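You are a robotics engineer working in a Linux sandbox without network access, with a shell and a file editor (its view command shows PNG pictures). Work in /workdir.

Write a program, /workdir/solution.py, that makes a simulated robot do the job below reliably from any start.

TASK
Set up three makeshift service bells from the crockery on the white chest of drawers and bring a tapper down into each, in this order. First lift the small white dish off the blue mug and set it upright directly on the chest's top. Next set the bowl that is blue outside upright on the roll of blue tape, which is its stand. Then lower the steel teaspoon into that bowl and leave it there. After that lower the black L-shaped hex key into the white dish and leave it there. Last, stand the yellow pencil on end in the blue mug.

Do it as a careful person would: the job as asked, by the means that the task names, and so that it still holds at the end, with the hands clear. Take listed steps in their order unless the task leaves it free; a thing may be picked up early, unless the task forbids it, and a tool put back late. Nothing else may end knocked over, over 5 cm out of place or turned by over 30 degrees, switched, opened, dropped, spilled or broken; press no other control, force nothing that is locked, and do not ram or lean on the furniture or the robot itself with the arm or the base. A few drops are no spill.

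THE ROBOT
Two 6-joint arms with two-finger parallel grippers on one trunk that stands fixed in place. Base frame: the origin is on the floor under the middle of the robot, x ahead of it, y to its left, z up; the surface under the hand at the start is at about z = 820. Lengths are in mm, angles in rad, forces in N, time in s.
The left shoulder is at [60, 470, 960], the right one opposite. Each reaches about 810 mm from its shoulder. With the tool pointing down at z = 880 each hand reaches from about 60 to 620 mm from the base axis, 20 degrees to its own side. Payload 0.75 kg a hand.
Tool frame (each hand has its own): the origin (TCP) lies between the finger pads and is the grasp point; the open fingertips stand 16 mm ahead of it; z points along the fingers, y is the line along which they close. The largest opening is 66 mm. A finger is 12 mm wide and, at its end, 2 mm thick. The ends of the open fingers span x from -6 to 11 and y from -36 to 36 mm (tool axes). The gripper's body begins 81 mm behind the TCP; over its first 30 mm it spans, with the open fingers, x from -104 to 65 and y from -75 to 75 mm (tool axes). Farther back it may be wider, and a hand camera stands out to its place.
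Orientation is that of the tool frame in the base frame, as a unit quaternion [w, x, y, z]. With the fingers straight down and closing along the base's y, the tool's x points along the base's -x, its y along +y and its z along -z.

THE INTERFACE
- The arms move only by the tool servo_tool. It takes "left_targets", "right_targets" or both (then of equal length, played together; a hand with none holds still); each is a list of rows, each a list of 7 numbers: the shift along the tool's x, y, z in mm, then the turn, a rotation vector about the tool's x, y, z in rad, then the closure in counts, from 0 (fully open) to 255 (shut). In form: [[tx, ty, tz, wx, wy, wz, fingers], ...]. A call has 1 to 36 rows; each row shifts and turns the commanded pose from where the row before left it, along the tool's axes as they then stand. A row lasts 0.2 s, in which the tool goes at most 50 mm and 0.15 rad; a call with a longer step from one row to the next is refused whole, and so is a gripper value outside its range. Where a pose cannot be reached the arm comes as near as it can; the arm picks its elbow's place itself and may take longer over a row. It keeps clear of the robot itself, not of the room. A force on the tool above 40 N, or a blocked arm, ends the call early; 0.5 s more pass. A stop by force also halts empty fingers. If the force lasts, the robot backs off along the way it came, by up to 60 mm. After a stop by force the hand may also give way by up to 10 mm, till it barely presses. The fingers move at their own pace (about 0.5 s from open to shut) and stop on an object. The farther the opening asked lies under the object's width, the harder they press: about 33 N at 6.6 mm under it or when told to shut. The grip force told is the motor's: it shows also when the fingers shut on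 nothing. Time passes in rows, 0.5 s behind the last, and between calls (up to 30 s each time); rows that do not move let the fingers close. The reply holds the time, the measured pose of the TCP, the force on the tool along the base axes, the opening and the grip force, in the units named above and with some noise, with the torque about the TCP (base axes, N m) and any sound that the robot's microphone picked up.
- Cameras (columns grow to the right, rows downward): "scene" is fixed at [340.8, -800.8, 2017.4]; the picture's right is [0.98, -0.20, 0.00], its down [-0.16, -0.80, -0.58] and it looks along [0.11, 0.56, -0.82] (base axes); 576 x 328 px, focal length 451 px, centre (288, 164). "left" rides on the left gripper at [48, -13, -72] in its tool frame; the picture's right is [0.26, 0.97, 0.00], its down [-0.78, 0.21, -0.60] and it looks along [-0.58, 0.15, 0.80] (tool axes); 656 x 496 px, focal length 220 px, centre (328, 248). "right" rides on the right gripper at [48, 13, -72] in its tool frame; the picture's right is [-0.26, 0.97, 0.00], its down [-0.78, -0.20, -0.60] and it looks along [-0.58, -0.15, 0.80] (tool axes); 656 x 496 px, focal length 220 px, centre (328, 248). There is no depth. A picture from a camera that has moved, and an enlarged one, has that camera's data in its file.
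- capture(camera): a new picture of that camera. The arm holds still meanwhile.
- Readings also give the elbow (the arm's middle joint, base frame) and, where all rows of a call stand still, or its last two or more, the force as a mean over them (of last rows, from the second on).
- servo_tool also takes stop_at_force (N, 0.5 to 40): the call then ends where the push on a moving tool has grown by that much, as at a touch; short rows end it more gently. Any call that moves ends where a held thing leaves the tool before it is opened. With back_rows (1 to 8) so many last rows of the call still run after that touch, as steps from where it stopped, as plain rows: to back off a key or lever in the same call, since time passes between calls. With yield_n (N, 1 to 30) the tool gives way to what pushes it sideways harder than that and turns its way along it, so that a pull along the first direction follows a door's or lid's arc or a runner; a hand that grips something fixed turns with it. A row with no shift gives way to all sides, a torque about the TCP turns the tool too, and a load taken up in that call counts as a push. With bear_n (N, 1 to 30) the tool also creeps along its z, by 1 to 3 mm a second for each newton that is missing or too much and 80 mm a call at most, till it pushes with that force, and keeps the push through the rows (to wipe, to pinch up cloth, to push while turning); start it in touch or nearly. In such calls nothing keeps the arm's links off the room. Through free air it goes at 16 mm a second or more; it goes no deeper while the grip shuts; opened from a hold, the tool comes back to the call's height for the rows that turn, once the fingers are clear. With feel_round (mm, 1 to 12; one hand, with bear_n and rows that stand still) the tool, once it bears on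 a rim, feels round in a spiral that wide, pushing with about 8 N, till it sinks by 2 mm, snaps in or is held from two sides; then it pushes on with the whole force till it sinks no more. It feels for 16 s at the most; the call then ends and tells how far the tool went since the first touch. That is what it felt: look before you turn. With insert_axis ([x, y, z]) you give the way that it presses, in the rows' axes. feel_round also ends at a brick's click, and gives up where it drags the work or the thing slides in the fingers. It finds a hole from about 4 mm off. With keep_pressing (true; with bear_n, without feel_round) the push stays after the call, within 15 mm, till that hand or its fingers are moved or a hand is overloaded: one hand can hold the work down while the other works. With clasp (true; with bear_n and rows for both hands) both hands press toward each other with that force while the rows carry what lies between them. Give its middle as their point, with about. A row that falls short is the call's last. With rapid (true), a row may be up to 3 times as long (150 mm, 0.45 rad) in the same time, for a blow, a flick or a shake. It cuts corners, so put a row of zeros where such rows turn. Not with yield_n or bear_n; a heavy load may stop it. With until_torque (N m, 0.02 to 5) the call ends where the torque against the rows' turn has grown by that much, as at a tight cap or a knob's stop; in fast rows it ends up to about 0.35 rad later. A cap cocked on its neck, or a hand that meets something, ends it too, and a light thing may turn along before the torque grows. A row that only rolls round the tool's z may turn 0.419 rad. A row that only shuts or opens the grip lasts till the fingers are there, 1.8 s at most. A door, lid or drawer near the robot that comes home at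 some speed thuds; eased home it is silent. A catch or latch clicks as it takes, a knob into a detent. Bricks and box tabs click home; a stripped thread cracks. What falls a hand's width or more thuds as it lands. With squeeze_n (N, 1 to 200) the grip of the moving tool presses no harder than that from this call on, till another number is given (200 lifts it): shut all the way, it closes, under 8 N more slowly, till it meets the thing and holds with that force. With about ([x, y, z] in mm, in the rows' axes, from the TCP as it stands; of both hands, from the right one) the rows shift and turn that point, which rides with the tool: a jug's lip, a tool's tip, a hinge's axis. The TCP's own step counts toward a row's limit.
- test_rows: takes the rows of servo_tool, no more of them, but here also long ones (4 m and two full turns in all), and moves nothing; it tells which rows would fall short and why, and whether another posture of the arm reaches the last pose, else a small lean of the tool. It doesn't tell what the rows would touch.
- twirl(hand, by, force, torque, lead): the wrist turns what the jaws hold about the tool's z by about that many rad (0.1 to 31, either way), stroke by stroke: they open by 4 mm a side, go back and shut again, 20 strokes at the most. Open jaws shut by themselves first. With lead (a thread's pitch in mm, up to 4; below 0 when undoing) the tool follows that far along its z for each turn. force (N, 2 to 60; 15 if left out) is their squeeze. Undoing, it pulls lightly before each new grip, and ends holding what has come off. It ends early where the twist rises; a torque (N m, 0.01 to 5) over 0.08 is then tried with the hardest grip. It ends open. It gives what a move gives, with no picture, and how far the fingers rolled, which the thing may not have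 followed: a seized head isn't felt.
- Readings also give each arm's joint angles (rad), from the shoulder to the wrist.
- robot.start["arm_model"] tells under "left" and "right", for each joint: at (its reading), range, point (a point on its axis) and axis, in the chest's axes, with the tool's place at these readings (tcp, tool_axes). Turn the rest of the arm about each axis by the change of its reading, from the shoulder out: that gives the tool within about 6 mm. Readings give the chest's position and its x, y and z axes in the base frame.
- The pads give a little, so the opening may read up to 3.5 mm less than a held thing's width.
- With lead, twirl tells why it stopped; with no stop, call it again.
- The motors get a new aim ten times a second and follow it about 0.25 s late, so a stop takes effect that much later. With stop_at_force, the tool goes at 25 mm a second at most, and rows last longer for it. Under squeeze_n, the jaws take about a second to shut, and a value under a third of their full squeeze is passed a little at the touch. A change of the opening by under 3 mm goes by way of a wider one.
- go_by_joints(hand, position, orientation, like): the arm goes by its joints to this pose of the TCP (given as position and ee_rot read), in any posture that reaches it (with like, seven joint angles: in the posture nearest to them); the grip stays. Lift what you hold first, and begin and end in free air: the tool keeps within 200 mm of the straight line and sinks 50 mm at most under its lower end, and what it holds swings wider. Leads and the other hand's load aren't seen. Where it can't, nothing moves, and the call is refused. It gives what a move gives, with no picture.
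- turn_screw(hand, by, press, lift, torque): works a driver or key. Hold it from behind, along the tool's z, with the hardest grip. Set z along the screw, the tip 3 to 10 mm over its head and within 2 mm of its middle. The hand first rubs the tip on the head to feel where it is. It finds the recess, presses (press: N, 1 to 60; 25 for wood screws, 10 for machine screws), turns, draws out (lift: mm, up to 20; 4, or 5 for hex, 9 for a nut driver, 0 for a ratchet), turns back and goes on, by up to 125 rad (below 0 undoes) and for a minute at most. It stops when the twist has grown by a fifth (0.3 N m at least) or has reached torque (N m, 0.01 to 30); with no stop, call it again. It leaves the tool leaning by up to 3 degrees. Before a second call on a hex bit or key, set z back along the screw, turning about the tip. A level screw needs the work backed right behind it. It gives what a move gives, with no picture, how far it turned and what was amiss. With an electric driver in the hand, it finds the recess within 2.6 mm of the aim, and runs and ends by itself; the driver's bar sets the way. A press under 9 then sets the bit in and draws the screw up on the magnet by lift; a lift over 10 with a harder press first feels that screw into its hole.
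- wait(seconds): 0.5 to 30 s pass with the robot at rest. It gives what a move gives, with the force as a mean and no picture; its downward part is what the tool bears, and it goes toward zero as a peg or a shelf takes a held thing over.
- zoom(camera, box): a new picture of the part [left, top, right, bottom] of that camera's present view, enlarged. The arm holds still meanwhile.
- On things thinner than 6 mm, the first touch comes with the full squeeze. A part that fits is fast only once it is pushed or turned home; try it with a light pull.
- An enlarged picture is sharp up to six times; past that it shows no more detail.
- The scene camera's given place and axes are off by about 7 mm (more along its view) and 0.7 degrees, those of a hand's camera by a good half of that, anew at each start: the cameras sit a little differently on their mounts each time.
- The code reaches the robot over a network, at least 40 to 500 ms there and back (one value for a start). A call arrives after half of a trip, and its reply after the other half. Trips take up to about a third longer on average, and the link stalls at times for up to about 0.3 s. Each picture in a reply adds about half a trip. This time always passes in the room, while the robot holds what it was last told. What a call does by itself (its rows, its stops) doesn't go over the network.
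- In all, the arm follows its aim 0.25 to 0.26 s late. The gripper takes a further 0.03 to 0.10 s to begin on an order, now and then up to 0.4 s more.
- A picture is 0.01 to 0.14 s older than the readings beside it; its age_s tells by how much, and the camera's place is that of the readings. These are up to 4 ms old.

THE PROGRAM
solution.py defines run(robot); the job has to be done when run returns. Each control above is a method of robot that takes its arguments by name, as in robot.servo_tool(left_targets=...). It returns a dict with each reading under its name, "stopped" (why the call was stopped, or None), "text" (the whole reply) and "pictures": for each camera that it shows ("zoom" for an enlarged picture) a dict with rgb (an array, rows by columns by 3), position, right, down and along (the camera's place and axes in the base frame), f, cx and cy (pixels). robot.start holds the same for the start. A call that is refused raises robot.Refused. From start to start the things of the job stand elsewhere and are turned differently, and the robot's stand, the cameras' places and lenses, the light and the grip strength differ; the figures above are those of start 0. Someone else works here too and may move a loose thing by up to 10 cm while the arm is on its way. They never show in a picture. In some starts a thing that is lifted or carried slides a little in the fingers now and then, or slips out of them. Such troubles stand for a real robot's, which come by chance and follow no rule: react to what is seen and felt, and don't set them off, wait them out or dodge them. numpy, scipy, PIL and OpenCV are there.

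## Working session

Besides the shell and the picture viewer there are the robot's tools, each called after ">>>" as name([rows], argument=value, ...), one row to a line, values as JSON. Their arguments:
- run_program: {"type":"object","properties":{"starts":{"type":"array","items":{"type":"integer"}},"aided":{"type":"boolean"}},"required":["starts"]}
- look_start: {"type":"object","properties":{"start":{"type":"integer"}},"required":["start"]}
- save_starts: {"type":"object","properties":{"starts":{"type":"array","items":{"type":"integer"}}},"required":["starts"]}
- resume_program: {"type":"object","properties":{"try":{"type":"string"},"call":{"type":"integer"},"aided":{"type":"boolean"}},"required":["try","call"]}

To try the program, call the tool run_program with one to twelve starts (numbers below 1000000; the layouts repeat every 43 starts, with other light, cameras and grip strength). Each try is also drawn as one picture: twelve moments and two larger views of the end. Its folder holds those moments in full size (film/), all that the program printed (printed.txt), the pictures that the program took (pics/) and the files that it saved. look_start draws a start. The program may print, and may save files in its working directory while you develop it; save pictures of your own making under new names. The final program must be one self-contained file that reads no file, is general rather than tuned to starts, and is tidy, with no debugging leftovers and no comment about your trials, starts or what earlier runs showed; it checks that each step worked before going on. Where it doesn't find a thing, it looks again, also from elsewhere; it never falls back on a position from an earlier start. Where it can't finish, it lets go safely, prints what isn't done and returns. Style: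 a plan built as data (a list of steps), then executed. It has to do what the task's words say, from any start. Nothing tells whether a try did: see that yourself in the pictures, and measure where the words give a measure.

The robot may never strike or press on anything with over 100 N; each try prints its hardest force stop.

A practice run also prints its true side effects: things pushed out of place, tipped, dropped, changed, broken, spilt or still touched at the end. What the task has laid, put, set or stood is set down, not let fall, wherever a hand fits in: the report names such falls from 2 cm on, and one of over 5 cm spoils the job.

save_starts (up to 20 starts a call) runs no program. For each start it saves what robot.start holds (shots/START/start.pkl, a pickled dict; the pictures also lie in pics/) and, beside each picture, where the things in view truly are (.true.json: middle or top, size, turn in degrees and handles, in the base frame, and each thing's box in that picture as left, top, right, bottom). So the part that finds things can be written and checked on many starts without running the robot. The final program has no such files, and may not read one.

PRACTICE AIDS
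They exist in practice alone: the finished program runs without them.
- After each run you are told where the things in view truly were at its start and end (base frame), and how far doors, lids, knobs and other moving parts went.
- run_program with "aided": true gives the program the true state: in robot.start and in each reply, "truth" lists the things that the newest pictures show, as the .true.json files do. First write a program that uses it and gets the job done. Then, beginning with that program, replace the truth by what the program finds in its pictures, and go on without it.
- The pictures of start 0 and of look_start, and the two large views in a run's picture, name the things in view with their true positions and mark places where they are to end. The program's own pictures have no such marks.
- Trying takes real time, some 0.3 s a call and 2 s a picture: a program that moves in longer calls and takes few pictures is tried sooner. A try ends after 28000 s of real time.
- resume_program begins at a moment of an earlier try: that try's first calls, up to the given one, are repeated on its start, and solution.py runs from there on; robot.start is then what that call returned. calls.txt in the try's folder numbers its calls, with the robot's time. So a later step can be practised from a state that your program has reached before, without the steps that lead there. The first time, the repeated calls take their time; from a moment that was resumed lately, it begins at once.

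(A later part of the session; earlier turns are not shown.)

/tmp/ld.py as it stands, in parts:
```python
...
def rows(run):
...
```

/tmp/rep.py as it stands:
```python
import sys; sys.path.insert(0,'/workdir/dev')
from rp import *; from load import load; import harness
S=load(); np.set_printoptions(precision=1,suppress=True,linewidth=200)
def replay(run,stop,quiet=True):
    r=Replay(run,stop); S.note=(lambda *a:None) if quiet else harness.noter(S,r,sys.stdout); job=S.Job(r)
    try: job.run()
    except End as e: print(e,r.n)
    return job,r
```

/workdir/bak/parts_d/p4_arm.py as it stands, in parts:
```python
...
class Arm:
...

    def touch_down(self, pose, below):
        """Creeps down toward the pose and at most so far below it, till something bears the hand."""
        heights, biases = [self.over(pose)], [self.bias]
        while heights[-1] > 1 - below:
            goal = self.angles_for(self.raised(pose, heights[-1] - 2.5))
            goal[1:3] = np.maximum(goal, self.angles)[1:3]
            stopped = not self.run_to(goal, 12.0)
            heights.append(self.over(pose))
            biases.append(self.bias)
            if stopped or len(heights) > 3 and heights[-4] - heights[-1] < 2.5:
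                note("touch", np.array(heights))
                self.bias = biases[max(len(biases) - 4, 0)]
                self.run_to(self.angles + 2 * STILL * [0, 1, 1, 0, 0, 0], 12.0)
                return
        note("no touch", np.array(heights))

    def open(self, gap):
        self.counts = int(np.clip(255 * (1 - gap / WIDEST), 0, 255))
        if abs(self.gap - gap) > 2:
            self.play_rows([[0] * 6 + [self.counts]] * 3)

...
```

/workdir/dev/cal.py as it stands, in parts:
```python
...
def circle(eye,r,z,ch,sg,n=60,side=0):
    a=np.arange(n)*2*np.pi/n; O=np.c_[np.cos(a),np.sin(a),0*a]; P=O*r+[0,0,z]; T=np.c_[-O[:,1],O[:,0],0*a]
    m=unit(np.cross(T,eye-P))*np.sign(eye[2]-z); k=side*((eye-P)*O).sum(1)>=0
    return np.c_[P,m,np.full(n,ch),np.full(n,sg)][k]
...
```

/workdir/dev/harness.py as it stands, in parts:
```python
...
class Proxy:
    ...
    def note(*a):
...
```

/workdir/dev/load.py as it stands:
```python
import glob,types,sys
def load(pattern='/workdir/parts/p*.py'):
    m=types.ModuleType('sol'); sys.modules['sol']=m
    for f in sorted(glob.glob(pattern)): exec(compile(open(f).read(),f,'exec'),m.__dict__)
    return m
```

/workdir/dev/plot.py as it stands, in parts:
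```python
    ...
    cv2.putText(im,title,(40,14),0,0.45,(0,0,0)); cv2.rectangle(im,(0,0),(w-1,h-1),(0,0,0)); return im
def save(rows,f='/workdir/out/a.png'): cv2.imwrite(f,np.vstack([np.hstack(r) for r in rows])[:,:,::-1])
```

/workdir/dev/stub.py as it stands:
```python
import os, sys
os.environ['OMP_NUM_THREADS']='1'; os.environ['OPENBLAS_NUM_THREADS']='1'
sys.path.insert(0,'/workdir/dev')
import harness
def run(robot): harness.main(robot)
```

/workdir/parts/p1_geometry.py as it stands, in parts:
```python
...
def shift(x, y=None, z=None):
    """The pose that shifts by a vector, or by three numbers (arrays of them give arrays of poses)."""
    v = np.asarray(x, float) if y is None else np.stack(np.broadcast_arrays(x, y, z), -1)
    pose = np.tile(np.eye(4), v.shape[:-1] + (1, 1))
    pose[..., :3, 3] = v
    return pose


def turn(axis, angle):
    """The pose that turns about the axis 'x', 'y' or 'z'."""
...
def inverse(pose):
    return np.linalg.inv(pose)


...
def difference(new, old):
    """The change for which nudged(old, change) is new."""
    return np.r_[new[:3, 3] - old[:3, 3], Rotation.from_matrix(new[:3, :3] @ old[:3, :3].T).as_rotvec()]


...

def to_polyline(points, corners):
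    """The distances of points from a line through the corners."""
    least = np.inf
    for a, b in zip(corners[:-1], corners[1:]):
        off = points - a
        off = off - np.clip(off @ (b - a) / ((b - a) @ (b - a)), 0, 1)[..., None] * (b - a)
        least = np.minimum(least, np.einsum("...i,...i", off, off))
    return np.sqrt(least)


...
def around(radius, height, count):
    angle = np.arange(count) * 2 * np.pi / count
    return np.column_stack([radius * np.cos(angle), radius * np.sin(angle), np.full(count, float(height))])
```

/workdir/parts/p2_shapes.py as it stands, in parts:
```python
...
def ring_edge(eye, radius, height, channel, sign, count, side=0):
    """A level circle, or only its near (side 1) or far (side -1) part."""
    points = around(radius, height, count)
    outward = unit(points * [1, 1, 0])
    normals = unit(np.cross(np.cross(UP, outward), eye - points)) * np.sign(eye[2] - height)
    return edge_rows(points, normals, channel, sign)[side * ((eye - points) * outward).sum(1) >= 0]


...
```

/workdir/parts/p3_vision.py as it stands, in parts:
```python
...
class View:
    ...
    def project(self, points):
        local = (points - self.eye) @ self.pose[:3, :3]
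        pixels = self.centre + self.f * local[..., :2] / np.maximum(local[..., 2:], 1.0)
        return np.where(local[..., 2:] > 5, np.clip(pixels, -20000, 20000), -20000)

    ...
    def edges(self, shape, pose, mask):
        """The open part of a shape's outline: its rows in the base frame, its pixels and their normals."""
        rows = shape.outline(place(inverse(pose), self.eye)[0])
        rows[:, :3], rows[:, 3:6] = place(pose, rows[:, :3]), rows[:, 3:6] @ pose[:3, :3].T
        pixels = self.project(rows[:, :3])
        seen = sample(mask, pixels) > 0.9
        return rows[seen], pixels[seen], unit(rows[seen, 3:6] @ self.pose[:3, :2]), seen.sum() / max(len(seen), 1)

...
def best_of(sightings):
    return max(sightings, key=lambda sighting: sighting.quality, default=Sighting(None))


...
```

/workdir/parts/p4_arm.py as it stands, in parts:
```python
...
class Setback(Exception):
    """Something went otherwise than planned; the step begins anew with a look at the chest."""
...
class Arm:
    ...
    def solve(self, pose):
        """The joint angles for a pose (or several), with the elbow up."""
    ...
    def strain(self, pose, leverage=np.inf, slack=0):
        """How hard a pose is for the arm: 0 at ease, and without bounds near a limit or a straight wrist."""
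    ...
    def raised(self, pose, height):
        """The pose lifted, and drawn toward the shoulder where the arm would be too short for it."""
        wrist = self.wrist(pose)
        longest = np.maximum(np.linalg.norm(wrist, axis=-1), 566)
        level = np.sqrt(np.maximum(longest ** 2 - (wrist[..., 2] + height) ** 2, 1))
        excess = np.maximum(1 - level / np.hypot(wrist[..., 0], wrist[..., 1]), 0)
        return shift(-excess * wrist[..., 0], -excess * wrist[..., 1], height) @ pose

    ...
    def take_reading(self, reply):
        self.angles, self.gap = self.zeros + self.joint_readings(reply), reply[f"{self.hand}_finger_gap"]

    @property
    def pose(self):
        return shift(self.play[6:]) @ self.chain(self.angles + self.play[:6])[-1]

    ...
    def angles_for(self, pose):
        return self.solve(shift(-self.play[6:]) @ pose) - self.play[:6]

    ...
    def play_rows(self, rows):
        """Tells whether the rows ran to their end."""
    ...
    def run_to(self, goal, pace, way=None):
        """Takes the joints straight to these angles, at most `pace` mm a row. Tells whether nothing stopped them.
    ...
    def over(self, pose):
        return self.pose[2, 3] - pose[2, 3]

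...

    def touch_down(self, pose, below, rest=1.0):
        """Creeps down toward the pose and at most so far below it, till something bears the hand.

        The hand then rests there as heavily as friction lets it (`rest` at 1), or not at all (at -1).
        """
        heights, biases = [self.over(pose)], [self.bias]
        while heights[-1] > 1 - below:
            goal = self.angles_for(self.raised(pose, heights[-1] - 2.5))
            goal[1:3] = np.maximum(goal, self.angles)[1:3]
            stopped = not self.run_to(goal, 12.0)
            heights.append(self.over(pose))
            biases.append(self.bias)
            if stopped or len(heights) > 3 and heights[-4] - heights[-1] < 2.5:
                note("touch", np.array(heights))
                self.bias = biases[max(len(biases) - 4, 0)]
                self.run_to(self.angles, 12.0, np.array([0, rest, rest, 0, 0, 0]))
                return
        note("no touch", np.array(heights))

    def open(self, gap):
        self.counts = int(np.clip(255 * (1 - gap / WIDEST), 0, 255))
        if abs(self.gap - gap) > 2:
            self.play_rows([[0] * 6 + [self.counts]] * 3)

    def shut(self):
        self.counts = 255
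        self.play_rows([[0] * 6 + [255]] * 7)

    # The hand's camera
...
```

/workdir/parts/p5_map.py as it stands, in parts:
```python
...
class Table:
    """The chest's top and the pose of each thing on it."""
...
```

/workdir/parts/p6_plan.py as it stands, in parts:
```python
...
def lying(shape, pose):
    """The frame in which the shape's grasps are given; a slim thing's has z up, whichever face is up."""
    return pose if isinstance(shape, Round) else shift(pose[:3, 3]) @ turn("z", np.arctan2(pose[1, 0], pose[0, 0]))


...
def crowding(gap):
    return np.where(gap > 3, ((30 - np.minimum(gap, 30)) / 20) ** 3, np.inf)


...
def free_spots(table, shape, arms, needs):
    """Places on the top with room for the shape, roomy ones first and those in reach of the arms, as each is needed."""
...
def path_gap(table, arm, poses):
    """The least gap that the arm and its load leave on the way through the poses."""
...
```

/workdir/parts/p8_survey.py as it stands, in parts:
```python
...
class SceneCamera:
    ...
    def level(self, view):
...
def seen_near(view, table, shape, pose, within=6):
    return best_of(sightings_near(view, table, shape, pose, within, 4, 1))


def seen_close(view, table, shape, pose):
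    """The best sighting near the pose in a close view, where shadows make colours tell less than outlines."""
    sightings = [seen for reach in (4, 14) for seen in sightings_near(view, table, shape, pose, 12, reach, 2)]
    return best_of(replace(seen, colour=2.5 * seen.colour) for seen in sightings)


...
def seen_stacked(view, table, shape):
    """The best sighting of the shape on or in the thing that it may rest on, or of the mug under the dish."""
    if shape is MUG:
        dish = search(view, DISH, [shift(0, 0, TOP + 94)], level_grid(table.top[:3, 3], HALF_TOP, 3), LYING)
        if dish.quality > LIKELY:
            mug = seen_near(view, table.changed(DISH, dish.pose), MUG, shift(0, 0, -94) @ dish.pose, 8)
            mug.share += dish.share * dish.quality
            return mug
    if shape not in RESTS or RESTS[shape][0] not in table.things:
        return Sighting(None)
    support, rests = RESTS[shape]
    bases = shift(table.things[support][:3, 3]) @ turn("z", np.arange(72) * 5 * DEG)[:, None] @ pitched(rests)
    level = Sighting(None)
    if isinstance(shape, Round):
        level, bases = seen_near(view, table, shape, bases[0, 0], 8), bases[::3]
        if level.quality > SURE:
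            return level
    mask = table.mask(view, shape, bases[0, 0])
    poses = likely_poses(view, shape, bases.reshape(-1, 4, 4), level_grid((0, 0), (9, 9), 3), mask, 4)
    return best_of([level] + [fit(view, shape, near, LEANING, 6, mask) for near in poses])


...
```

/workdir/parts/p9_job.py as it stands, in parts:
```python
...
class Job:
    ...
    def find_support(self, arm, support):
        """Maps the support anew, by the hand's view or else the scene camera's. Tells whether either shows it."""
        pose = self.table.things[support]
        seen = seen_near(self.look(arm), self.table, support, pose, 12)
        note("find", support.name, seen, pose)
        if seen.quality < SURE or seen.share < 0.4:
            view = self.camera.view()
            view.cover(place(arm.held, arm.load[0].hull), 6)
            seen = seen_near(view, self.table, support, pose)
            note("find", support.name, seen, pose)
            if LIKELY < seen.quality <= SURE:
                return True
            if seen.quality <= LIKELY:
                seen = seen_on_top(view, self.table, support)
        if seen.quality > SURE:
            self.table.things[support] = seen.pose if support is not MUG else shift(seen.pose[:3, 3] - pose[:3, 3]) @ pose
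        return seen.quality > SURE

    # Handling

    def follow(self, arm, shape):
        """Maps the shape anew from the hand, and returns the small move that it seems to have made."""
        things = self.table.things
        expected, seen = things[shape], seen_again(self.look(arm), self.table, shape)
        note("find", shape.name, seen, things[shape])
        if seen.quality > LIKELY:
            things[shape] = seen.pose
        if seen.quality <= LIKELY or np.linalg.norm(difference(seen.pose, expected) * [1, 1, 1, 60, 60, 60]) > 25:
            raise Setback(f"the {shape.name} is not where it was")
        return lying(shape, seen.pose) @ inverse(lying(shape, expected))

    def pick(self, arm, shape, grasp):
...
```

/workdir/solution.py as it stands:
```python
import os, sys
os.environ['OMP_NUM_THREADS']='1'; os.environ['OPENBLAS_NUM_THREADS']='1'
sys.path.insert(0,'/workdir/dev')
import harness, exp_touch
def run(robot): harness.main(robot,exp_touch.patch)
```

```bash
cd /workdir; for s in 23 29; do grep EXP runs/028_start$s/notes.txt | cut -c10- | sort -s -k2,2g -k1,1 | tr -s ' '; done; grep STOP runs/028_start*/notes.txt | grep -v EXP | cut -c1-120
```

```text
D290 -1 F [4.8 0.7 0.1] [ 0.6 -0.8 -1.3] dz [0. 0.3] 
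D290 -1 F [-3. -0.7 -1.3] [ 0.8 0.2 -1.6] dz [0.6 0. ] 
D290 -1 F [-0.5 0.5 -4.2] [-0.1 -0.3 -2.6] dz [0.6 0.8] 
D360 -1 F [ 4.8 -0.4 -4.2] [ 5.7 -0.4 -1.8] dz [0.4 0.3] 
D360 -1 F [ 1. -0.4 -3.2] [-2.7 -0.1 -5.4] dz [0.7 0.4] 
D360 -1 F [-0.4 -0.9 -3.7] [ 2.9 0. -4.4] dz [0.7 0.4] 
D430 -1 F [-5.3 4. -2.2] [-2.2 0.9 -3.1] dz [1.3 1. ] 
D430 -1 F [-2.7 1.5 -3. ] [ 3.2 -2. -3. ] dz [1.2 0.5] 
D430 -1 F [-1. 0.4 -4.7] [ 3.3 -2. -3.4] dz [0.4 0.5] 
D290 -0.5 F [-0.2 0.6 4.4] [-0.4 0.2 -0.7] dz [0. 0.] 
D290 -0.5 F [-7.3 0.1 -0.6] [-2.9 0.3 -0.9] dz [0.6 1.2] 
D290 -0.5 F [-3.1 1.8 -3.9] [-0.9 0. -1.5] dz [0. 0.4] 
D360 -0.5 F [-0.1 -0.8 1.6] [-2.5 0.9 -1.4] dz [0.7 0.5] 
D360 -0.5 F [ 2. -0.5 3.2] [ 5. -0.3 0.4] dz [0.7 0. ] 
D360 -0.5 F [ 6.9 0.5 -2. ] [ 0. 0.5 -2.4] dz [-0. 0.7] 
D430 -0.5 F [ 2.3 -0.6 -2.1] [ 6.1 -3.3 -0.4] dz [0.5 0. ] 
D430 -0.5 F [ 2.3 -2.1 -1.4] [ 3.7 -2.4 -1.3] dz [0. 0.9] 
D430 -0.5 F [-1. 0.3 -1.3] [ 2.4 -1.7 -2.2] dz [0.8 0.5] 
D290 0 F [-2.4 0.8 4.3] [-4.9 -2.3 0. ] dz [ 0.6 -0.2] 
D290 0 F [1.8 0.2 6.9] [ 2.3 -1.6 5.7] dz [ 0.8 -0.2] 
D290 0 F [-5.1 -0.3 2.7] [-3.4 -0.2 1.6] dz [0.6 0.4] 
D360 0 F [-4.7 -0.5 3.3] [-1.5 0.6 1.3] dz [ 0.7 -0. ] 
D360 0 F [-2.5 0.9 2.1] [-3.8 -0.6 0. ] dz [ 0. -0.] 
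D360 0 F [ 7.1 -1.2 4.6] [ 5.9 -1.5 3.4] dz [-0. 0.5] 
D430 0 F [-4. 3.6 -0.8] [ 4.2 -2.9 0.4] dz [0.5 0. ] 
D430 0 F [-2.6 1.8 0.6] [-0.8 0.5 -0.4] dz [ 1.3 -0. ] 
D430 0 F [ 4.6 -3.4 3. ] [ 0.6 -1.4 0.6] dz [-0.1 0. ] 
D290 1 F [ 2.4 -0.5 17.3] [ 2.8 1.2 -0.1] dz [0.4 0.3] STOPPED 
D290 1 F [-5.5 -1.7 5.7] [-5.3 -0.8 7.9] dz [ 0.4 -0. ] 
D290 1 F [-6.4 -1.2 4.5] [-4.9 0.4 4.4] dz [-0. 0.4] 
D360 1 F [-6.1 0.3 9.4] [-6.4 1.5 8.1] dz [0. 0.4] 
D360 1 F [-3. 0.5 8.9] [-0.3 2.2 9.3] dz [-0. 0.] 
D360 1 F [ 1.9 -0.6 14.6] [ 3.1 1.1 13.1] dz [ 0.7 -0.2] 
D430 1 F [ 7.3 -4.4 11. ] [-4.5 8.3 10. ] dz [ 0.8 -0.7] 
D430 1 F [-1.7 1.5 9. ] [-1.5 3.7 11.2] dz [-0. -0.5] 
D430 1 F [ 5.7 -4.9 10.8] [ 1.4 5.3 10.1] dz [ 0.1 -0.1] 
D290 -1 F [-1.2 0.4 -0.9] [ 0.2 0.2 -1.4] dz [0.8 0.4] 
D290 -1 F [ 2.4 -0.5 -1.6] [ 3.1 -0.2 -2.1] dz [0.6 0. ] 
D290 -1 F [-0.4 1.1 -0.7] [-1.9 0.8 -0.9] dz [0.5 0. ] 
D360 -1 F [-6.5 1.5 -2.2] [-2.9 0.5 -0.9] dz [0.7 0.7] 
D360 -1 F [-1.8 1.5 -0.9] [ 2.2 -0.9 -1. ] dz [0.9 0. ] 
D360 -1 F [-4.5 1.2 -3.2] [-3.2 1.5 -2.7] dz [0.7 0.2] 
D430 -1 F [ 2.7 -5.1 -4.1] [ 1.3 -2. -3.2] dz [0.8 0. ] 
D430 -1 F [ 1.3 -2.7 -3.7] [ 4.6 -6.2 -3.9] dz [ 0.8 -0. ] 
D430 -1 F [ 4.6 -6.9 -1.7] [ 2.5 -1.8 -2.9] dz [0. 0.9] 
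D290 -0.5 F [ 0.8 -1.2 3.1] [ 1.6 -0.8 1. ] dz [0.6 0. ] 
D290 -0.5 F [ 5.2 -1.9 7.3] [ 4.8 -0.9 2.8] dz [0.6 0.6] 
D290 -0.5 F [ 0.9 -0.2 10.6] [1.6 0.9 2.3] dz [0.5 0.2] 
D360 -0.5 F [ 3.9 -0.9 8.1] [-0.7 -1. -0.4] dz [0. 0.7] 
D360 -0.5 F [-3.7 1.3 -0.1] [ 1.6 0.1 -0.6] dz [0.7 0.2] 
D360 -0.5 F [1.3 0.1 2.6] [ 0.6 -0.5 0.9] dz [0.7 0. ] 
D430 -0.5 F [ 3.4 -4.4 -4. ] [ 0.2 0.7 -4.4] dz [0. 0.9] 
D430 -0.5 F [-1.2 0.6 -0.3] [ 2.4 -4. -0.6] dz [0. 0.2] 
D430 -0.5 F [ 0.4 -0.4 -2.5] [ 1.9 -3.5 -0.8] dz [0.2 0. ] 
D290 0 F [ 1. -0.1 8.2] [2.1 0. 4.5] dz [ 0.6 -0. ] 
D290 0 F [-0.7 1.5 4.3] [-0.3 0. 1.4] dz [0.3 0. ] 
D290 0 F [-1.2 0.3 3.8] [-0.4 0.1 1.3] dz [0.3 0. ] 
D360 0 F [ 1.7 -1. 4. ] [-3.9 2.4 1.4] dz [0.8 0. ] 
D360 0 F [-0.2 0.5 3.8] [ 3.8 -1.6 3.3] dz [0.7 0. ] 
D360 0 F [ 3.7 -1. 6.6] [1.1 1.7 2. ] dz [-0.4 0.7] 
D430 0 F [-1.9 2.7 1.7] [ 2.8 -1.8 3.3] dz [0.8 0.5] 
D430 0 F [ 1.6 -0.1 3.4] [ 1.8 -0.7 1.6] dz [-0. 0.] 
D430 0 F [-0.5 -0.9 5.1] [-2.5 1.9 3.4] dz [0.4 0. ] 
D290 1 F [-4.9 1.6 13.2] [-4. -0.2 11.7] dz [ 0.6 -0.1] 
D290 1 F [ 3.6 -2.7 13.7] [-1.2 -1.5 11.9] dz [0.1 0. ] 
D290 1 F [0.9 1.1 7.3] [ 3.4 -1.6 6.8] dz [-0. -0.2] 
D360 1 F [ 2.6 -1.9 7.5] [ 1.2 -1.1 7.9] dz [ 0. -0.] 
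D360 1 F [-1.6 -1.1 8.3] [ 3.5 -1.7 11.2] dz [0. 0.5] 
D360 1 F [-2.4 1.1 10.3] [ 1.1 -3.7 8.6] dz [-0. -0.] 
D430 1 F [ 7.9 -10. 12.6] [ 4.3 -2.5 13.7] dz [ 0.8 -0. ] 
D430 1 F [ 3.1 -5.5 9.9] [ 1.9 -1.9 9.1] dz [-0. -0.1] 
D430 1 F [ 4.4 -5.7 10.3] [ 2.9 -2.1 9.1] dz [ 0. -0.1] 
runs/028_start23/notes.txt:  23 STOP stopped in row 1 (left hand): the force on the tool passed its limit at 40 N (the r
runs/028_start23/notes.txt:  50 STOP stopped in row 3 (left hand): the force on the tool passed its limit at 46 N (the r
runs/028_start23/notes.txt: 111 STOP stopped in row 3 (left hand): the force on the tool passed its limit at 40 N (the r
runs/028_start23/notes.txt: 170 STOP stopped in row 3 (left hand): the force on the tool passed its limit at 40 N (the r
runs/028_start23/notes.txt: 185 STOP stopped in row 3 (left hand): the force on the tool passed its limit at 42 N (the r
runs/028_start29/notes.txt:  51 STOP stopped in row 3 (left hand): the force on the tool passed its limit at 44 N (the r
runs/028_start29/notes.txt: 142 STOP stopped in row 3 (left hand): the force on the tool passed its limit at 46 N (the r
```

```bash
cd /workdir; cat > /tmp/td.py <<'EOF'
import sys,re; sys.path.insert(0,'/tmp')
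from ld import *
tot=[]
for pat in sys.argv[2:]:
  for d in sorted(glob.glob('/workdir/runs/%s_*'%pat)):
    run=os.path.basename(d); R={x['n']:x for x in rows(run)}; L=open(d+'/notes.txt').read().splitlines(); cur=None
    for k,l in enumerate(L):
        w=l.split()
        if len(w)>2 and w[1]=='MOVE': cur=w[2]
        if len(w)>2 and (w[1]=='touch' or w[1:3]==['no','touch']):
            h=np.array(l.split('[')[1].split(']')[0].split(),float); n=int(w[0]); ns=range(n-len(h)+1,n+1)
            if not all(i in R for i in ns): continue
            F=np.array([R[i]['F'][2] for i in ns]); hit=None
            for j in range(2,len(h)):
                if h[j-1]-h[j]<1.0 and F[j]>max(F[0],F[1],0)+float(sys.argv[1]): hit=j; break
            early=h[hit]-h[-1] if hit else 0
            tot.append((F.max(),F[:hit+1].max() if hit else F.max(),early,R[n]['gap']<20))
            if early>1.0 or tot[-1][1]>24: print(run,n,cur,'D%.0f'%R[n]['D'],'held'*int(R[n]['gap']<20),h,np.rint(F).astype(int),hit,'early %.1f'%early)
t=np.array(tot,float); print(len(t),'Fmax before',np.percentile(t[:,0],[50,90,100]),'after',np.percentile(t[:,1],[50,90,100]))
EOF
python /tmp/td.py 7 027 028 018 2>&1 | cut -c1-200 | tail -50
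```

```text
027_start13 43 dish D585 held [13.9 13.1 11.8  5.3  5.3  3.6 -1.8 -1.3 -1.7 -2.5] [ 2  1  5  6  5  6  6 13 18 20] 7 early 1.2
028_start23 20 None D292  [ 8.9  5.7  2.9  1.5 -0.3 -0.3 -0.3] [ 6  6  6  6 17 26 36] 5 early 0.0
028_start29 51 None D285  [10.   7.9  4.5  1.2  0.6 -0.3  0.2] [ 9  8  8  7 12 26  8] 5 early -0.5
028_start29 313 None D355  [8.  5.8 4.1 1.3 0.7 0.7 0.4] [ 5  7  6  5 10 24 27] 5 early 0.3
288 Fmax before [12.75 25.7  35.9 ] after [12.25 18.83 26.1 ]
```

```bash
cd /workdir; sed -i 's/if h\[j-1\]-h\[j\]<1.0 and F\[j\]>max(F\[0\],F\[1\],0)+float(sys.argv\[1\])/if F[j]>max(F[0],F[1],0)+float(sys.argv[1])+2*max(h[j-1]-h[j],0)/' /tmp/td.py;  python /tmp/td.py 6 027 028 018 013 2>&1 | cut -c1-200 | tail -30
```

```text
027_start13 43 dish D585 held [13.9 13.1 11.8  5.3  5.3  3.6 -1.8 -1.3 -1.7 -2.5] [ 2  1  5  6  5  6  6 13 18 20] 7 early 1.2
028_start29 51 None D285  [10.   7.9  4.5  1.2  0.6 -0.3  0.2] [ 9  8  8  7 12 26  8] 5 early -0.5
028_start29 313 None D355  [8.  5.8 4.1 1.3 0.7 0.7 0.4] [ 5  7  6  5 10 24 27] 5 early 0.3
392 Fmax before [11.75 24.98 35.9 ] after [11.55 17.7  26.1 ]
```

```bash
cd /workdir; cp bak/parts_d/p4_arm.py parts/p4_arm.py; python - <<'EOF'
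import sys; sys.path.insert(0,'dev'); from ed import *
cut('p4_arm','    def touch_down(','    def open(','''    def touch_down(self, pose, below):
        """Creeps down toward the pose and at most so far below it, till something bears the hand; then eases off."""
        heights, pushes, biases = [self.over(pose)], [self.push], [self.bias]
        while heights[-1] > 1 - below:
            goal = self.angles_for(self.raised(pose, heights[-1] - 2.5))
            goal[1:3] = np.maximum(goal, self.angles)[1:3]
            stopped = not self.run_to(goal, 12.0)
            heights.append(self.over(pose))
            pushes.append(self.push)
            biases.append(self.bias)
            stalled = len(heights) > 3 and heights[-4] - heights[-1] < 2.5
            pushed = self.push > max(0, *pushes[:2]) + 6 + 2 * max(heights[-2] - heights[-1], 0)
            if stopped or stalled or pushed:
                note("touch", np.array(heights))
                self.bias = biases[max(len(biases) - 4, 0)]
                self.run_to(self.angles, 12.0)
                return
        note("no touch", np.array(heights))

''')
sub('p4_arm','''reply[f"{self.hand}_finger_gap"]
''','''reply[f"{self.hand}_finger_gap"]
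        self.push = reply[f"{self.hand}_ft_force"][2]
''')
sub('p4_arm','''        self.play_rows([[0] * 6 + [255]] * 7)
''','''        rows = [[0] * 6 + [255]] * 7
        if not (self.play_rows(rows) or self.play_rows(rows)):
            raise Setback(f"the {self.hand} hand doesn't shut")
''')
sub('p1_geometry','''def to_polyline(''','''def unspun(pose, like):
    """The pose, turned about its own z till it is nearest to the other."""
    rest = inverse(pose) @ like
    return pose @ turn("z", np.arctan2(rest[1, 0] - rest[0, 1], rest[0, 0] + rest[1, 1]))


def to_polyline(''')
sub('p9_job','''        if seen.quality > LIKELY:
            things[shape] = seen.pose
        if seen.quality <= LIKELY or np.linalg.norm(difference(seen.pose, expected) * [1, 1, 1, 60, 60, 60]) > 25:
            raise Setback(f"the {shape.name} is not where it was")
        return lying(shape, seen.pose) @ inverse(lying(shape, expected))
''','''        if seen.quality <= LIKELY:
            raise Setback(f"the {shape.name} doesn't show where it was")
        things[shape] = unspun(seen.pose, expected) if isinstance(shape, Round) else seen.pose
        if np.linalg.norm(difference(things[shape], expected) * [1, 1, 1, 60, 60, 60]) > 25:
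            raise Setback(f"the {shape.name} is not where it was")
        return lying(shape, things[shape]) @ inverse(lying(shape, expected))
''')
sub('p8_survey','''seen_near(view, table, shape, bases[0, 0], 8), bases[::3]''','''seen_near(view, table, shape, bases[0, 0], 28 if shape is DISH else 8), bases[::3]''')
EOF
cp dev/stub.py solution.py
for a in "21 40 54" "30 46 56" "24 7 21" "25 144 170"; do set -- $a; echo "== $1"; awk -v a=$2 -v b=$3 '$1>=a && $1<=b' runs/027_start$1/notes.txt | grep -v -e locate -e ' map ' -e MAP -e TRUTH -e slide| cut -c1-200; done; grep -h -e 'map ' runs/027_*/notes.txt | grep -oE '[a-z ]{4}\?? 0\.[0-5][0-9]' | cut -c1-4 | sort | uniq -c
```

```text
== 21
  40 MOVE bowl left 0.0 None tilt 18 
  44 find bowl 1.00/0.84/2.44 [-10.1  21.4   2.2  -0.2   0.3   0. ]  @ [509  98] z[820 888] y91 t0
  48 find bowl 0.11/0.73/2.44 [12.7 13.5 -0.1  0.  -0.  -0. ]  @ [502 115] z[820 888] y91 t0
  48 SETBACK the bowl is not where it was  @ [502 115] z[820 888] y91 t0
  53 MOVE bowl left 0.0 None tilt 18 
== 30
  46 MOVE bowl left 0.0 None tilt 18 
  48 find bowl 1.00/0.40/2.42 [ 59.6 -26.7   1.8  -0.3  -0.4   0.2]  @ [589  45] z[820 888] y90 t0
  48 SETBACK the bowl is not where it was  @ [589  45] z[820 888] y90 t0
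  55 MOVE bowl left 0.2 None tilt 18 
== 24
   7 MOVE dish right 0.7 [410.3  70.4 820. ] tilt 34 
  11 find dish 0.81/0.83/2.42 [ -2.8   3.1  -2.6  10.3  -7.4 163.3]  @ [564 -40] z[914 937] y90 t0
  11 SETBACK the dish is not where it was  @ [564 -40] z[914 937] y90 t0
  20 MOVE dish right 0.6 [410.3  70.4 820. ] tilt 29 
== 25
 144 MOVE spoon left 0.1 None tilt 0 
 149 find spoon 0.71/0.83/1.52 [ 2.5  2.1 -0.  -0.  -0.   5.5]  @ [363  14] z[820 834] y6 t0
 151 find spoon 0.83/0.86/1.38 [-4.4  1.5  0.2  0.  -0.  -2. ]  @ [363  14] z[820 834] y6 t0
 154 descend [5.1 1. ] [-0.1 -0.1  1.  -0.1  0.   0.2] 
 158 touch [10.   2.7  0.5  0.5  0.5] 
 160 shut 6.3 [ 0.4 -0.9  1.1 -0.2 -0.2 -0.2]  @ [363  14] z[820 834] y6 t1
 161 SETBACK the spoon has slipped from the fingers  @ [358  12] z[816 839] y9 t18
 169 MOVE spoon left 0.1 None tilt 0 
      5 bott
      8 penc
     12 spoo
      6 tape
```

```bash
cd /workdir; sed -n 1,16p runs/027_start24/notes.txt | cut -c1-250; cat > /tmp/d24.py <<'EOF'
import sys; sys.path.insert(0,'/tmp'); sys.path.insert(0,'/workdir/dev')
import load as L; ol=L.load; L.load=lambda:ol('/workdir/bak/parts_d/p*.py') if 0 else ol()
from rep import *
import cv2
got={}
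sa=S.seen_again
def spy(view,table,shape):
    got.update(view=view,table=S.Table(table.top,table.things),shape=shape); return sa(view,table,shape)
S.seen_again=spy
job,r=replay('027_start24',11)
v,t,s=got['view'],got['table'],got['shape']; P=t.things[s]
a=S.seen_close(v,t,s,P); b=sa(v,t,s)
for x in (a,b): print(x.support,x.share,x.colour,S.difference(S.unspun(x.pose,P),P)*[1,1,1,57,57,57])
im=cv2.resize(v.rgb,None,fx=3,fy=3,interpolation=cv2.INTER_CUBIC)
for x,c in((a,(255,0,0)),(b,(0,255,0))):
    for u in v.edges(s,x.pose,v.open)[1]: cv2.circle(im,(int(u[0]*3+1),int(u[1]*3+1)),2,c,-1)
c=v.project(P[:3,3][None])[0]*3; x0,y0=max(int(c[0]-450),0),max(int(c[1]-400),0)
cv2.imwrite('/workdir/out/a.png',im[y0:y0+750,x0:x0+900,::-1])
EOF
python /tmp/d24.py
```

```text
   7 map mug? 0.99 dish? 0.90 bowl? 1.00 tape? 1.00 bott? 0.72 
   7 map penc? 1.00 hex ? 1.00 spoo? 0.71 
   7 MAP mug [570 -28 820] t0 | dish [569 -29 914] t0 | bowl [636 140 820] t0 | tape [650 362 820] t0 | bott [567 554 819] t0 | penc [402 -31 819] t0 | hex  [446 250 820] t0 | spoo [340 139 820] t0
   7 TRUTH dish [564 -40 926] y90 t0 | bowl [630 128 854] y92 t0 | tape [645 351 832] y46 t0 | poon [332 132 827] y-132 t0 |  key [441 254 822] y3 t0 | ncil [397 -43 824] y-155 t0 | mug [564 -22 867] y90 t0 
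   7 MOVE dish right 0.7 [410.3  70.4 820. ] tilt 34 
   9 locate 0.84 [ 0.3  0.4 -0.4 -1.  -0.8  2.4] [1.7 9.6 2.1] 
  11 locate 0.77 [ 0.3  0.3 -0.4 -1.  -0.3  2.3] [ 4.  11.   2.3] 
  11 find dish 0.81/0.83/2.42 [ -2.8   3.1  -2.6  10.3  -7.4 163.3]  @ [564 -40] z[914 937] y90 t0
  11 SETBACK the dish is not where it was  @ [564 -40] z[914 937] y90 t0
  20 map mug 1.00 dish 0.94 bowl 1.00 tape 1.00 bott 0.73 
  20 map penc 1.00 hex  1.00 spoo 0.73 
  20 MAP mug [570 -28 820] t0 | dish [570 -27 911] t7 | bowl [636 140 820] t0 | tape [650 362 820] t0 | bott [567 554 819] t0 | penc [402 -31 819] t0 | hex  [446 250 820] t0 | spoo [340 140 820] t0
  20 TRUTH dish [564 -40 926] y90 t0 | bowl [630 128 854] y92 t0 | tape [645 351 832] y46 t0 | poon [332 132 827] y-132 t0 |  key [441 254 822] y3 t0 | ncil [397 -43 824] y-155 t0 | mug [564 -22 867] y90 t0 
  20 MOVE dish right 0.6 [410.3  70.4 820. ] tilt 29 
  22 locate 0.88 [ 0.4  0.3 -0.4 -1.2 -0.2  2.6] [ 3.9 11.4  2.3] 
  22 find dish 0.91/0.83/2.43 [-2.5 -1.7  6.  -5.3  4.1  0.1]  @ [564 -40] z[914 937] y90 t0
end 13
0.6915519614590233 0.8333333333333334 2.4137766 [ 0.3  1.   0.2  0.  -0.  -0. ]
0.8148720854147877 0.8333333333333334 2.4179406 [-2.8  3.1 -2.6  5.7  6.6  0. ]
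```

View /workdir/out/a.png

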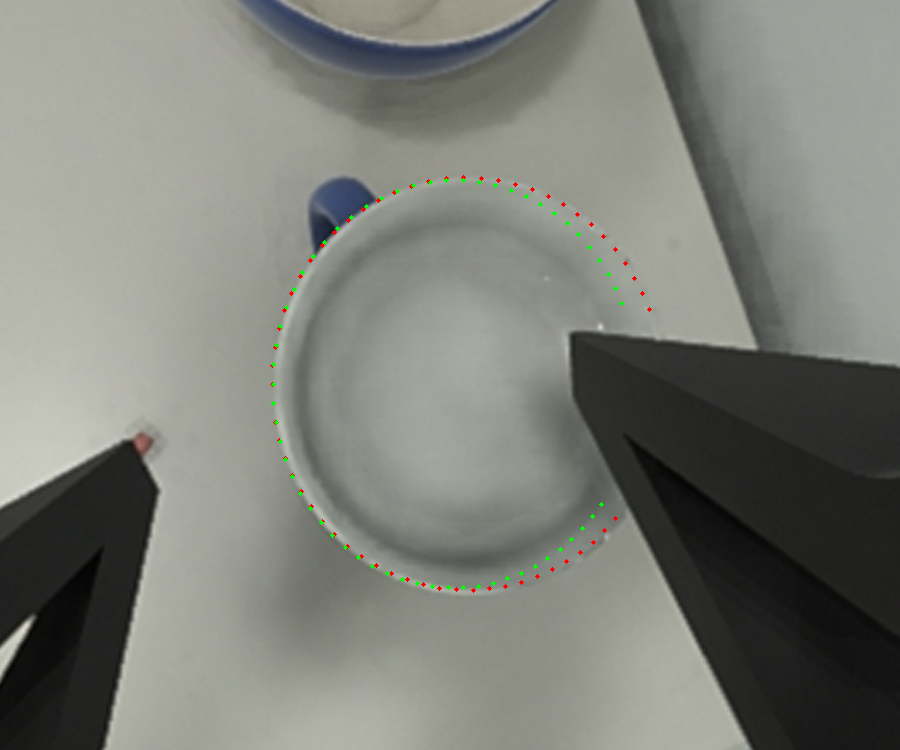

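```bash
cd /workdir; python - <<'EOF'
import sys; sys.path.insert(0,'dev'); from ed import *
sub('p8_survey','''    return best_of([level] + [fit(view, shape, near, LEANING, 6, mask) for near in poses])
''','''    askew = best_of(fit(view, shape, near, LEANING, 6, mask) for near in poses)
    return askew if askew.quality > level.quality + 0.18 else level
''')
EOF
python /tmp/d24.py | tail -2; grep -h -B0 -A0 -e 'map ' runs/027_*/notes.txt | wc -l; for d in runs/027_*; do echo -n "${d#*start}: "; grep -e 'map penc' $d/notes.txt | sed -E 's/.*map //; s/penc//; s/hex //; s/spoo//; s/ +/ /g; s/0\././g' | tail -3 | tr '\n' '|'; echo; done
```

```text
0.6915519614590233 0.8333333333333334 2.4137766 [ 0.3  1.   0.2  0.  -0.  -0. ]
0.6915519614590233 0.8333333333333334 2.4137766 [ 0.3  1.   0.2  0.  -0.  -0. ]
279
13:  1.00 1.00 ? .61 | 1.00 1.00 ? .61 |? .98 1.00 ? .60 |
18:  .94 1.00 ? .69 | .94 1.00 ? .69 |? .84 1.00 ? .69 |
21:  1.00 1.00 .72 | 1.00 1.00 ? .79 | .74 1.00 .78 |
23:  1.00 1.00 ? .48 | 1.00 1.00 ? .60 |? .79 1.00 ? .60 |
24:  1.00 1.00 .74 | 1.00 1.00 ? .73 | .80 1.00 .73 |
25:  .98 1.00 ? .66 |? .01 1.00 ? .66 |? .76 |
26:  .98 1.00 ? .64 | .98 .98 .76 |? .81 .98 .73 |
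27:  1.00 1.00 ? .51 | 1.00 .92 ? .54 |? .69 .92 ? .59 |
29:  1.00 1.00 ? .50 | 1.00 .98 ? .48 |? .77 .98 ? .50 |
30:  1.00 1.00 ? .57 | 1.00 .98 ? .60 |? 1.00 .96 ? .61 |
31:  1.00 1.00 ? .63 | 1.00 1.00 ? .64 |? .88 1.00 ? .65 |
8: ? .56 1.00 .71 |? .55 1.00 .71 |? .67 1.00 .71 |
```

```bash
cd /workdir; grep -n '.\{121,\}' parts/*.py | grep -v 'note(' | cut -c1-260; cat dev/build.py
```

```text
parts/p2_shapes.py:87:        self.hull = np.vstack([around(r + self.half, z + way * self.half, 24) for r, z in self.section for way in (-1, 1)])
parts/p2_shapes.py:105:        self.hull = np.vstack([self.balls[:, :3] + way * self.balls[:, 3:] for way in np.vstack([np.eye(3), -np.eye(3)])])
parts/p2_shapes.py:119:        return np.vstack([ring_edge(eye, 49.5, 22, LIGHT, -1, 72, side=1), ring_edge(eye, 49.5, 22, LIGHT, 0, 72, side=-1)])
parts/p2_shapes.py:202:        beside = np.vstack([axis[:-1] + [0, 17, 0], axis[:-1] - [0, 17, 0], around(30, 6, 8)[[0, 1, 2, 6, 7]] * [1.3, 1, 1] + [49, 0, 0], [(-82, 0, 0)]])
parts/p6_plan.py:44:    ways = np.array([inward @ turn("z", angle)[:3, :3] * excess[:, None] / 2 / np.cos(angle) for angle in (0, 0.7, -0.7)])
parts/p6_plan.py:166:        for spot in islice(free_spots(table, shape, arms, [1 if cost == min(least) else sharing for cost in least]), 30):
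parts/p6_plan.py:243:    costs = arm.strain(poses, shape.leverage) + 3 * abs(arm.solve(poses) - arm.angles).max(-1) - np.minimum(gaps, 70) / 10
parts/p9_job.py:102:            self.table.things[support] = seen.pose if support is not MUG else shift(seen.pose[:3, 3] - pose[:3, 3]) @ pose
"""Joins the parts into the self-contained program, without the development notes."""
import glob,re,ast,sys
src='\n\n\n'.join(open(f).read().strip('\n') for f in sorted(glob.glob('/workdir/parts/p*.py')))+'\n'
src=''.join(l for l in src.splitlines(True) if not re.match(r'\s*note\(',l))
src=re.sub(r'\n{4,}','\n\n\n',src)
assert 'note(' not in src; ast.parse(src)
open(sys.argv[1] if len(sys.argv)>1 else '/workdir/solution.py','w').write(src)
print(src.count('\n'),'lines; long:',[i+1 for i,l in enumerate(src.splitlines()) if len(l)>120])
```

```bash
cd /workdir; python - <<'EOF'
import sys; sys.path.insert(0,'dev'); from ed import *
sub('p2_shapes','''        self.hull = np.vstack([around(r + self.half, z + way * self.half, 24) for r, z in self.section for way in (-1, 1)])
''','''        self.hull = np.vstack([around(r + self.half, z + way * self.half, 24)
                               for r, z in self.section for way in (-1, 1)])
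''')
sub('p2_shapes','''        self.hull = np.vstack([self.balls[:, :3] + way * self.balls[:, 3:] for way in np.vstack([np.eye(3), -np.eye(3)])])
''','''        self.hull = np.vstack([self.balls[:, :3] + way * self.balls[:, 3:] for way in (*np.eye(3), *-np.eye(3))])
''')
sub('p2_shapes','''        return np.vstack([ring_edge(eye, 49.5, 22, LIGHT, -1, 72, side=1), ring_edge(eye, 49.5, 22, LIGHT, 0, 72, side=-1)])
''','''        return np.vstack([ring_edge(eye, 49.5, 22, LIGHT, -1, 72, side=1),
                          ring_edge(eye, 49.5, 22, LIGHT, 0, 72, side=-1)])
''')
sub('p2_shapes','''        beside = np.vstack([axis[:-1] + [0, 17, 0], axis[:-1] - [0, 17, 0], around(30, 6, 8)[[0, 1, 2, 6, 7]] * [1.3, 1, 1] + [49, 0, 0], [(-82, 0, 0)]])
''','''        beside = np.vstack([axis[:-1] + [0, 17, 0], axis[:-1] - [0, 17, 0], [(-82, 0, 0)],
                            around(30, 6, 8)[[0, 1, 2, 6, 7]] * [1.3, 1, 1] + [49, 0, 0]])
''')
sub('p6_plan','''    ways = np.array([inward @ turn("z", angle)[:3, :3] * excess[:, None] / 2 / np.cos(angle) for angle in (0, 0.7, -0.7)])
''','''    ways = np.array([inward @ turn("z", angle)[:3, :3] / np.cos(angle) for angle in (0, 0.7, -0.7)])
    ways *= excess[:, None] / 2
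''')
sub('p6_plan','''        for spot in islice(free_spots(table, shape, arms, [1 if cost == min(least) else sharing for cost in least]), 30):
''','''        needs = [1 if cost == min(least) else sharing for cost in least]
        for spot in islice(free_spots(table, shape, arms, needs), 30):
''')
sub('p6_plan','''    costs = arm.strain(poses, shape.leverage) + 3 * abs(arm.solve(poses) - arm.angles).max(-1) - np.minimum(gaps, 70) / 10
    costs += crowding(np.array([path_gap(table, arm, [pose, pose]) for pose in poses]))
''','''    costs = arm.strain(poses, shape.leverage) + 3 * abs(arm.solve(poses) - arm.angles).max(-1)
    costs += crowding(np.array([path_gap(table, arm, [pose, pose]) for pose in poses])) - np.minimum(gaps, 70) / 10
''')
sub('p9_job','''            self.table.things[support] = seen.pose if support is not MUG else shift(seen.pose[:3, 3] - pose[:3, 3]) @ pose
''','''            self.table.things[support] = unspun(seen.pose, pose)
''')
EOF
python dev/build.py /tmp/sol.py; python -m pyflakes /tmp/sol.py 2>&1 | head
```

```text
1835 lines; long: []
python3.13: No module named pyflakes
```

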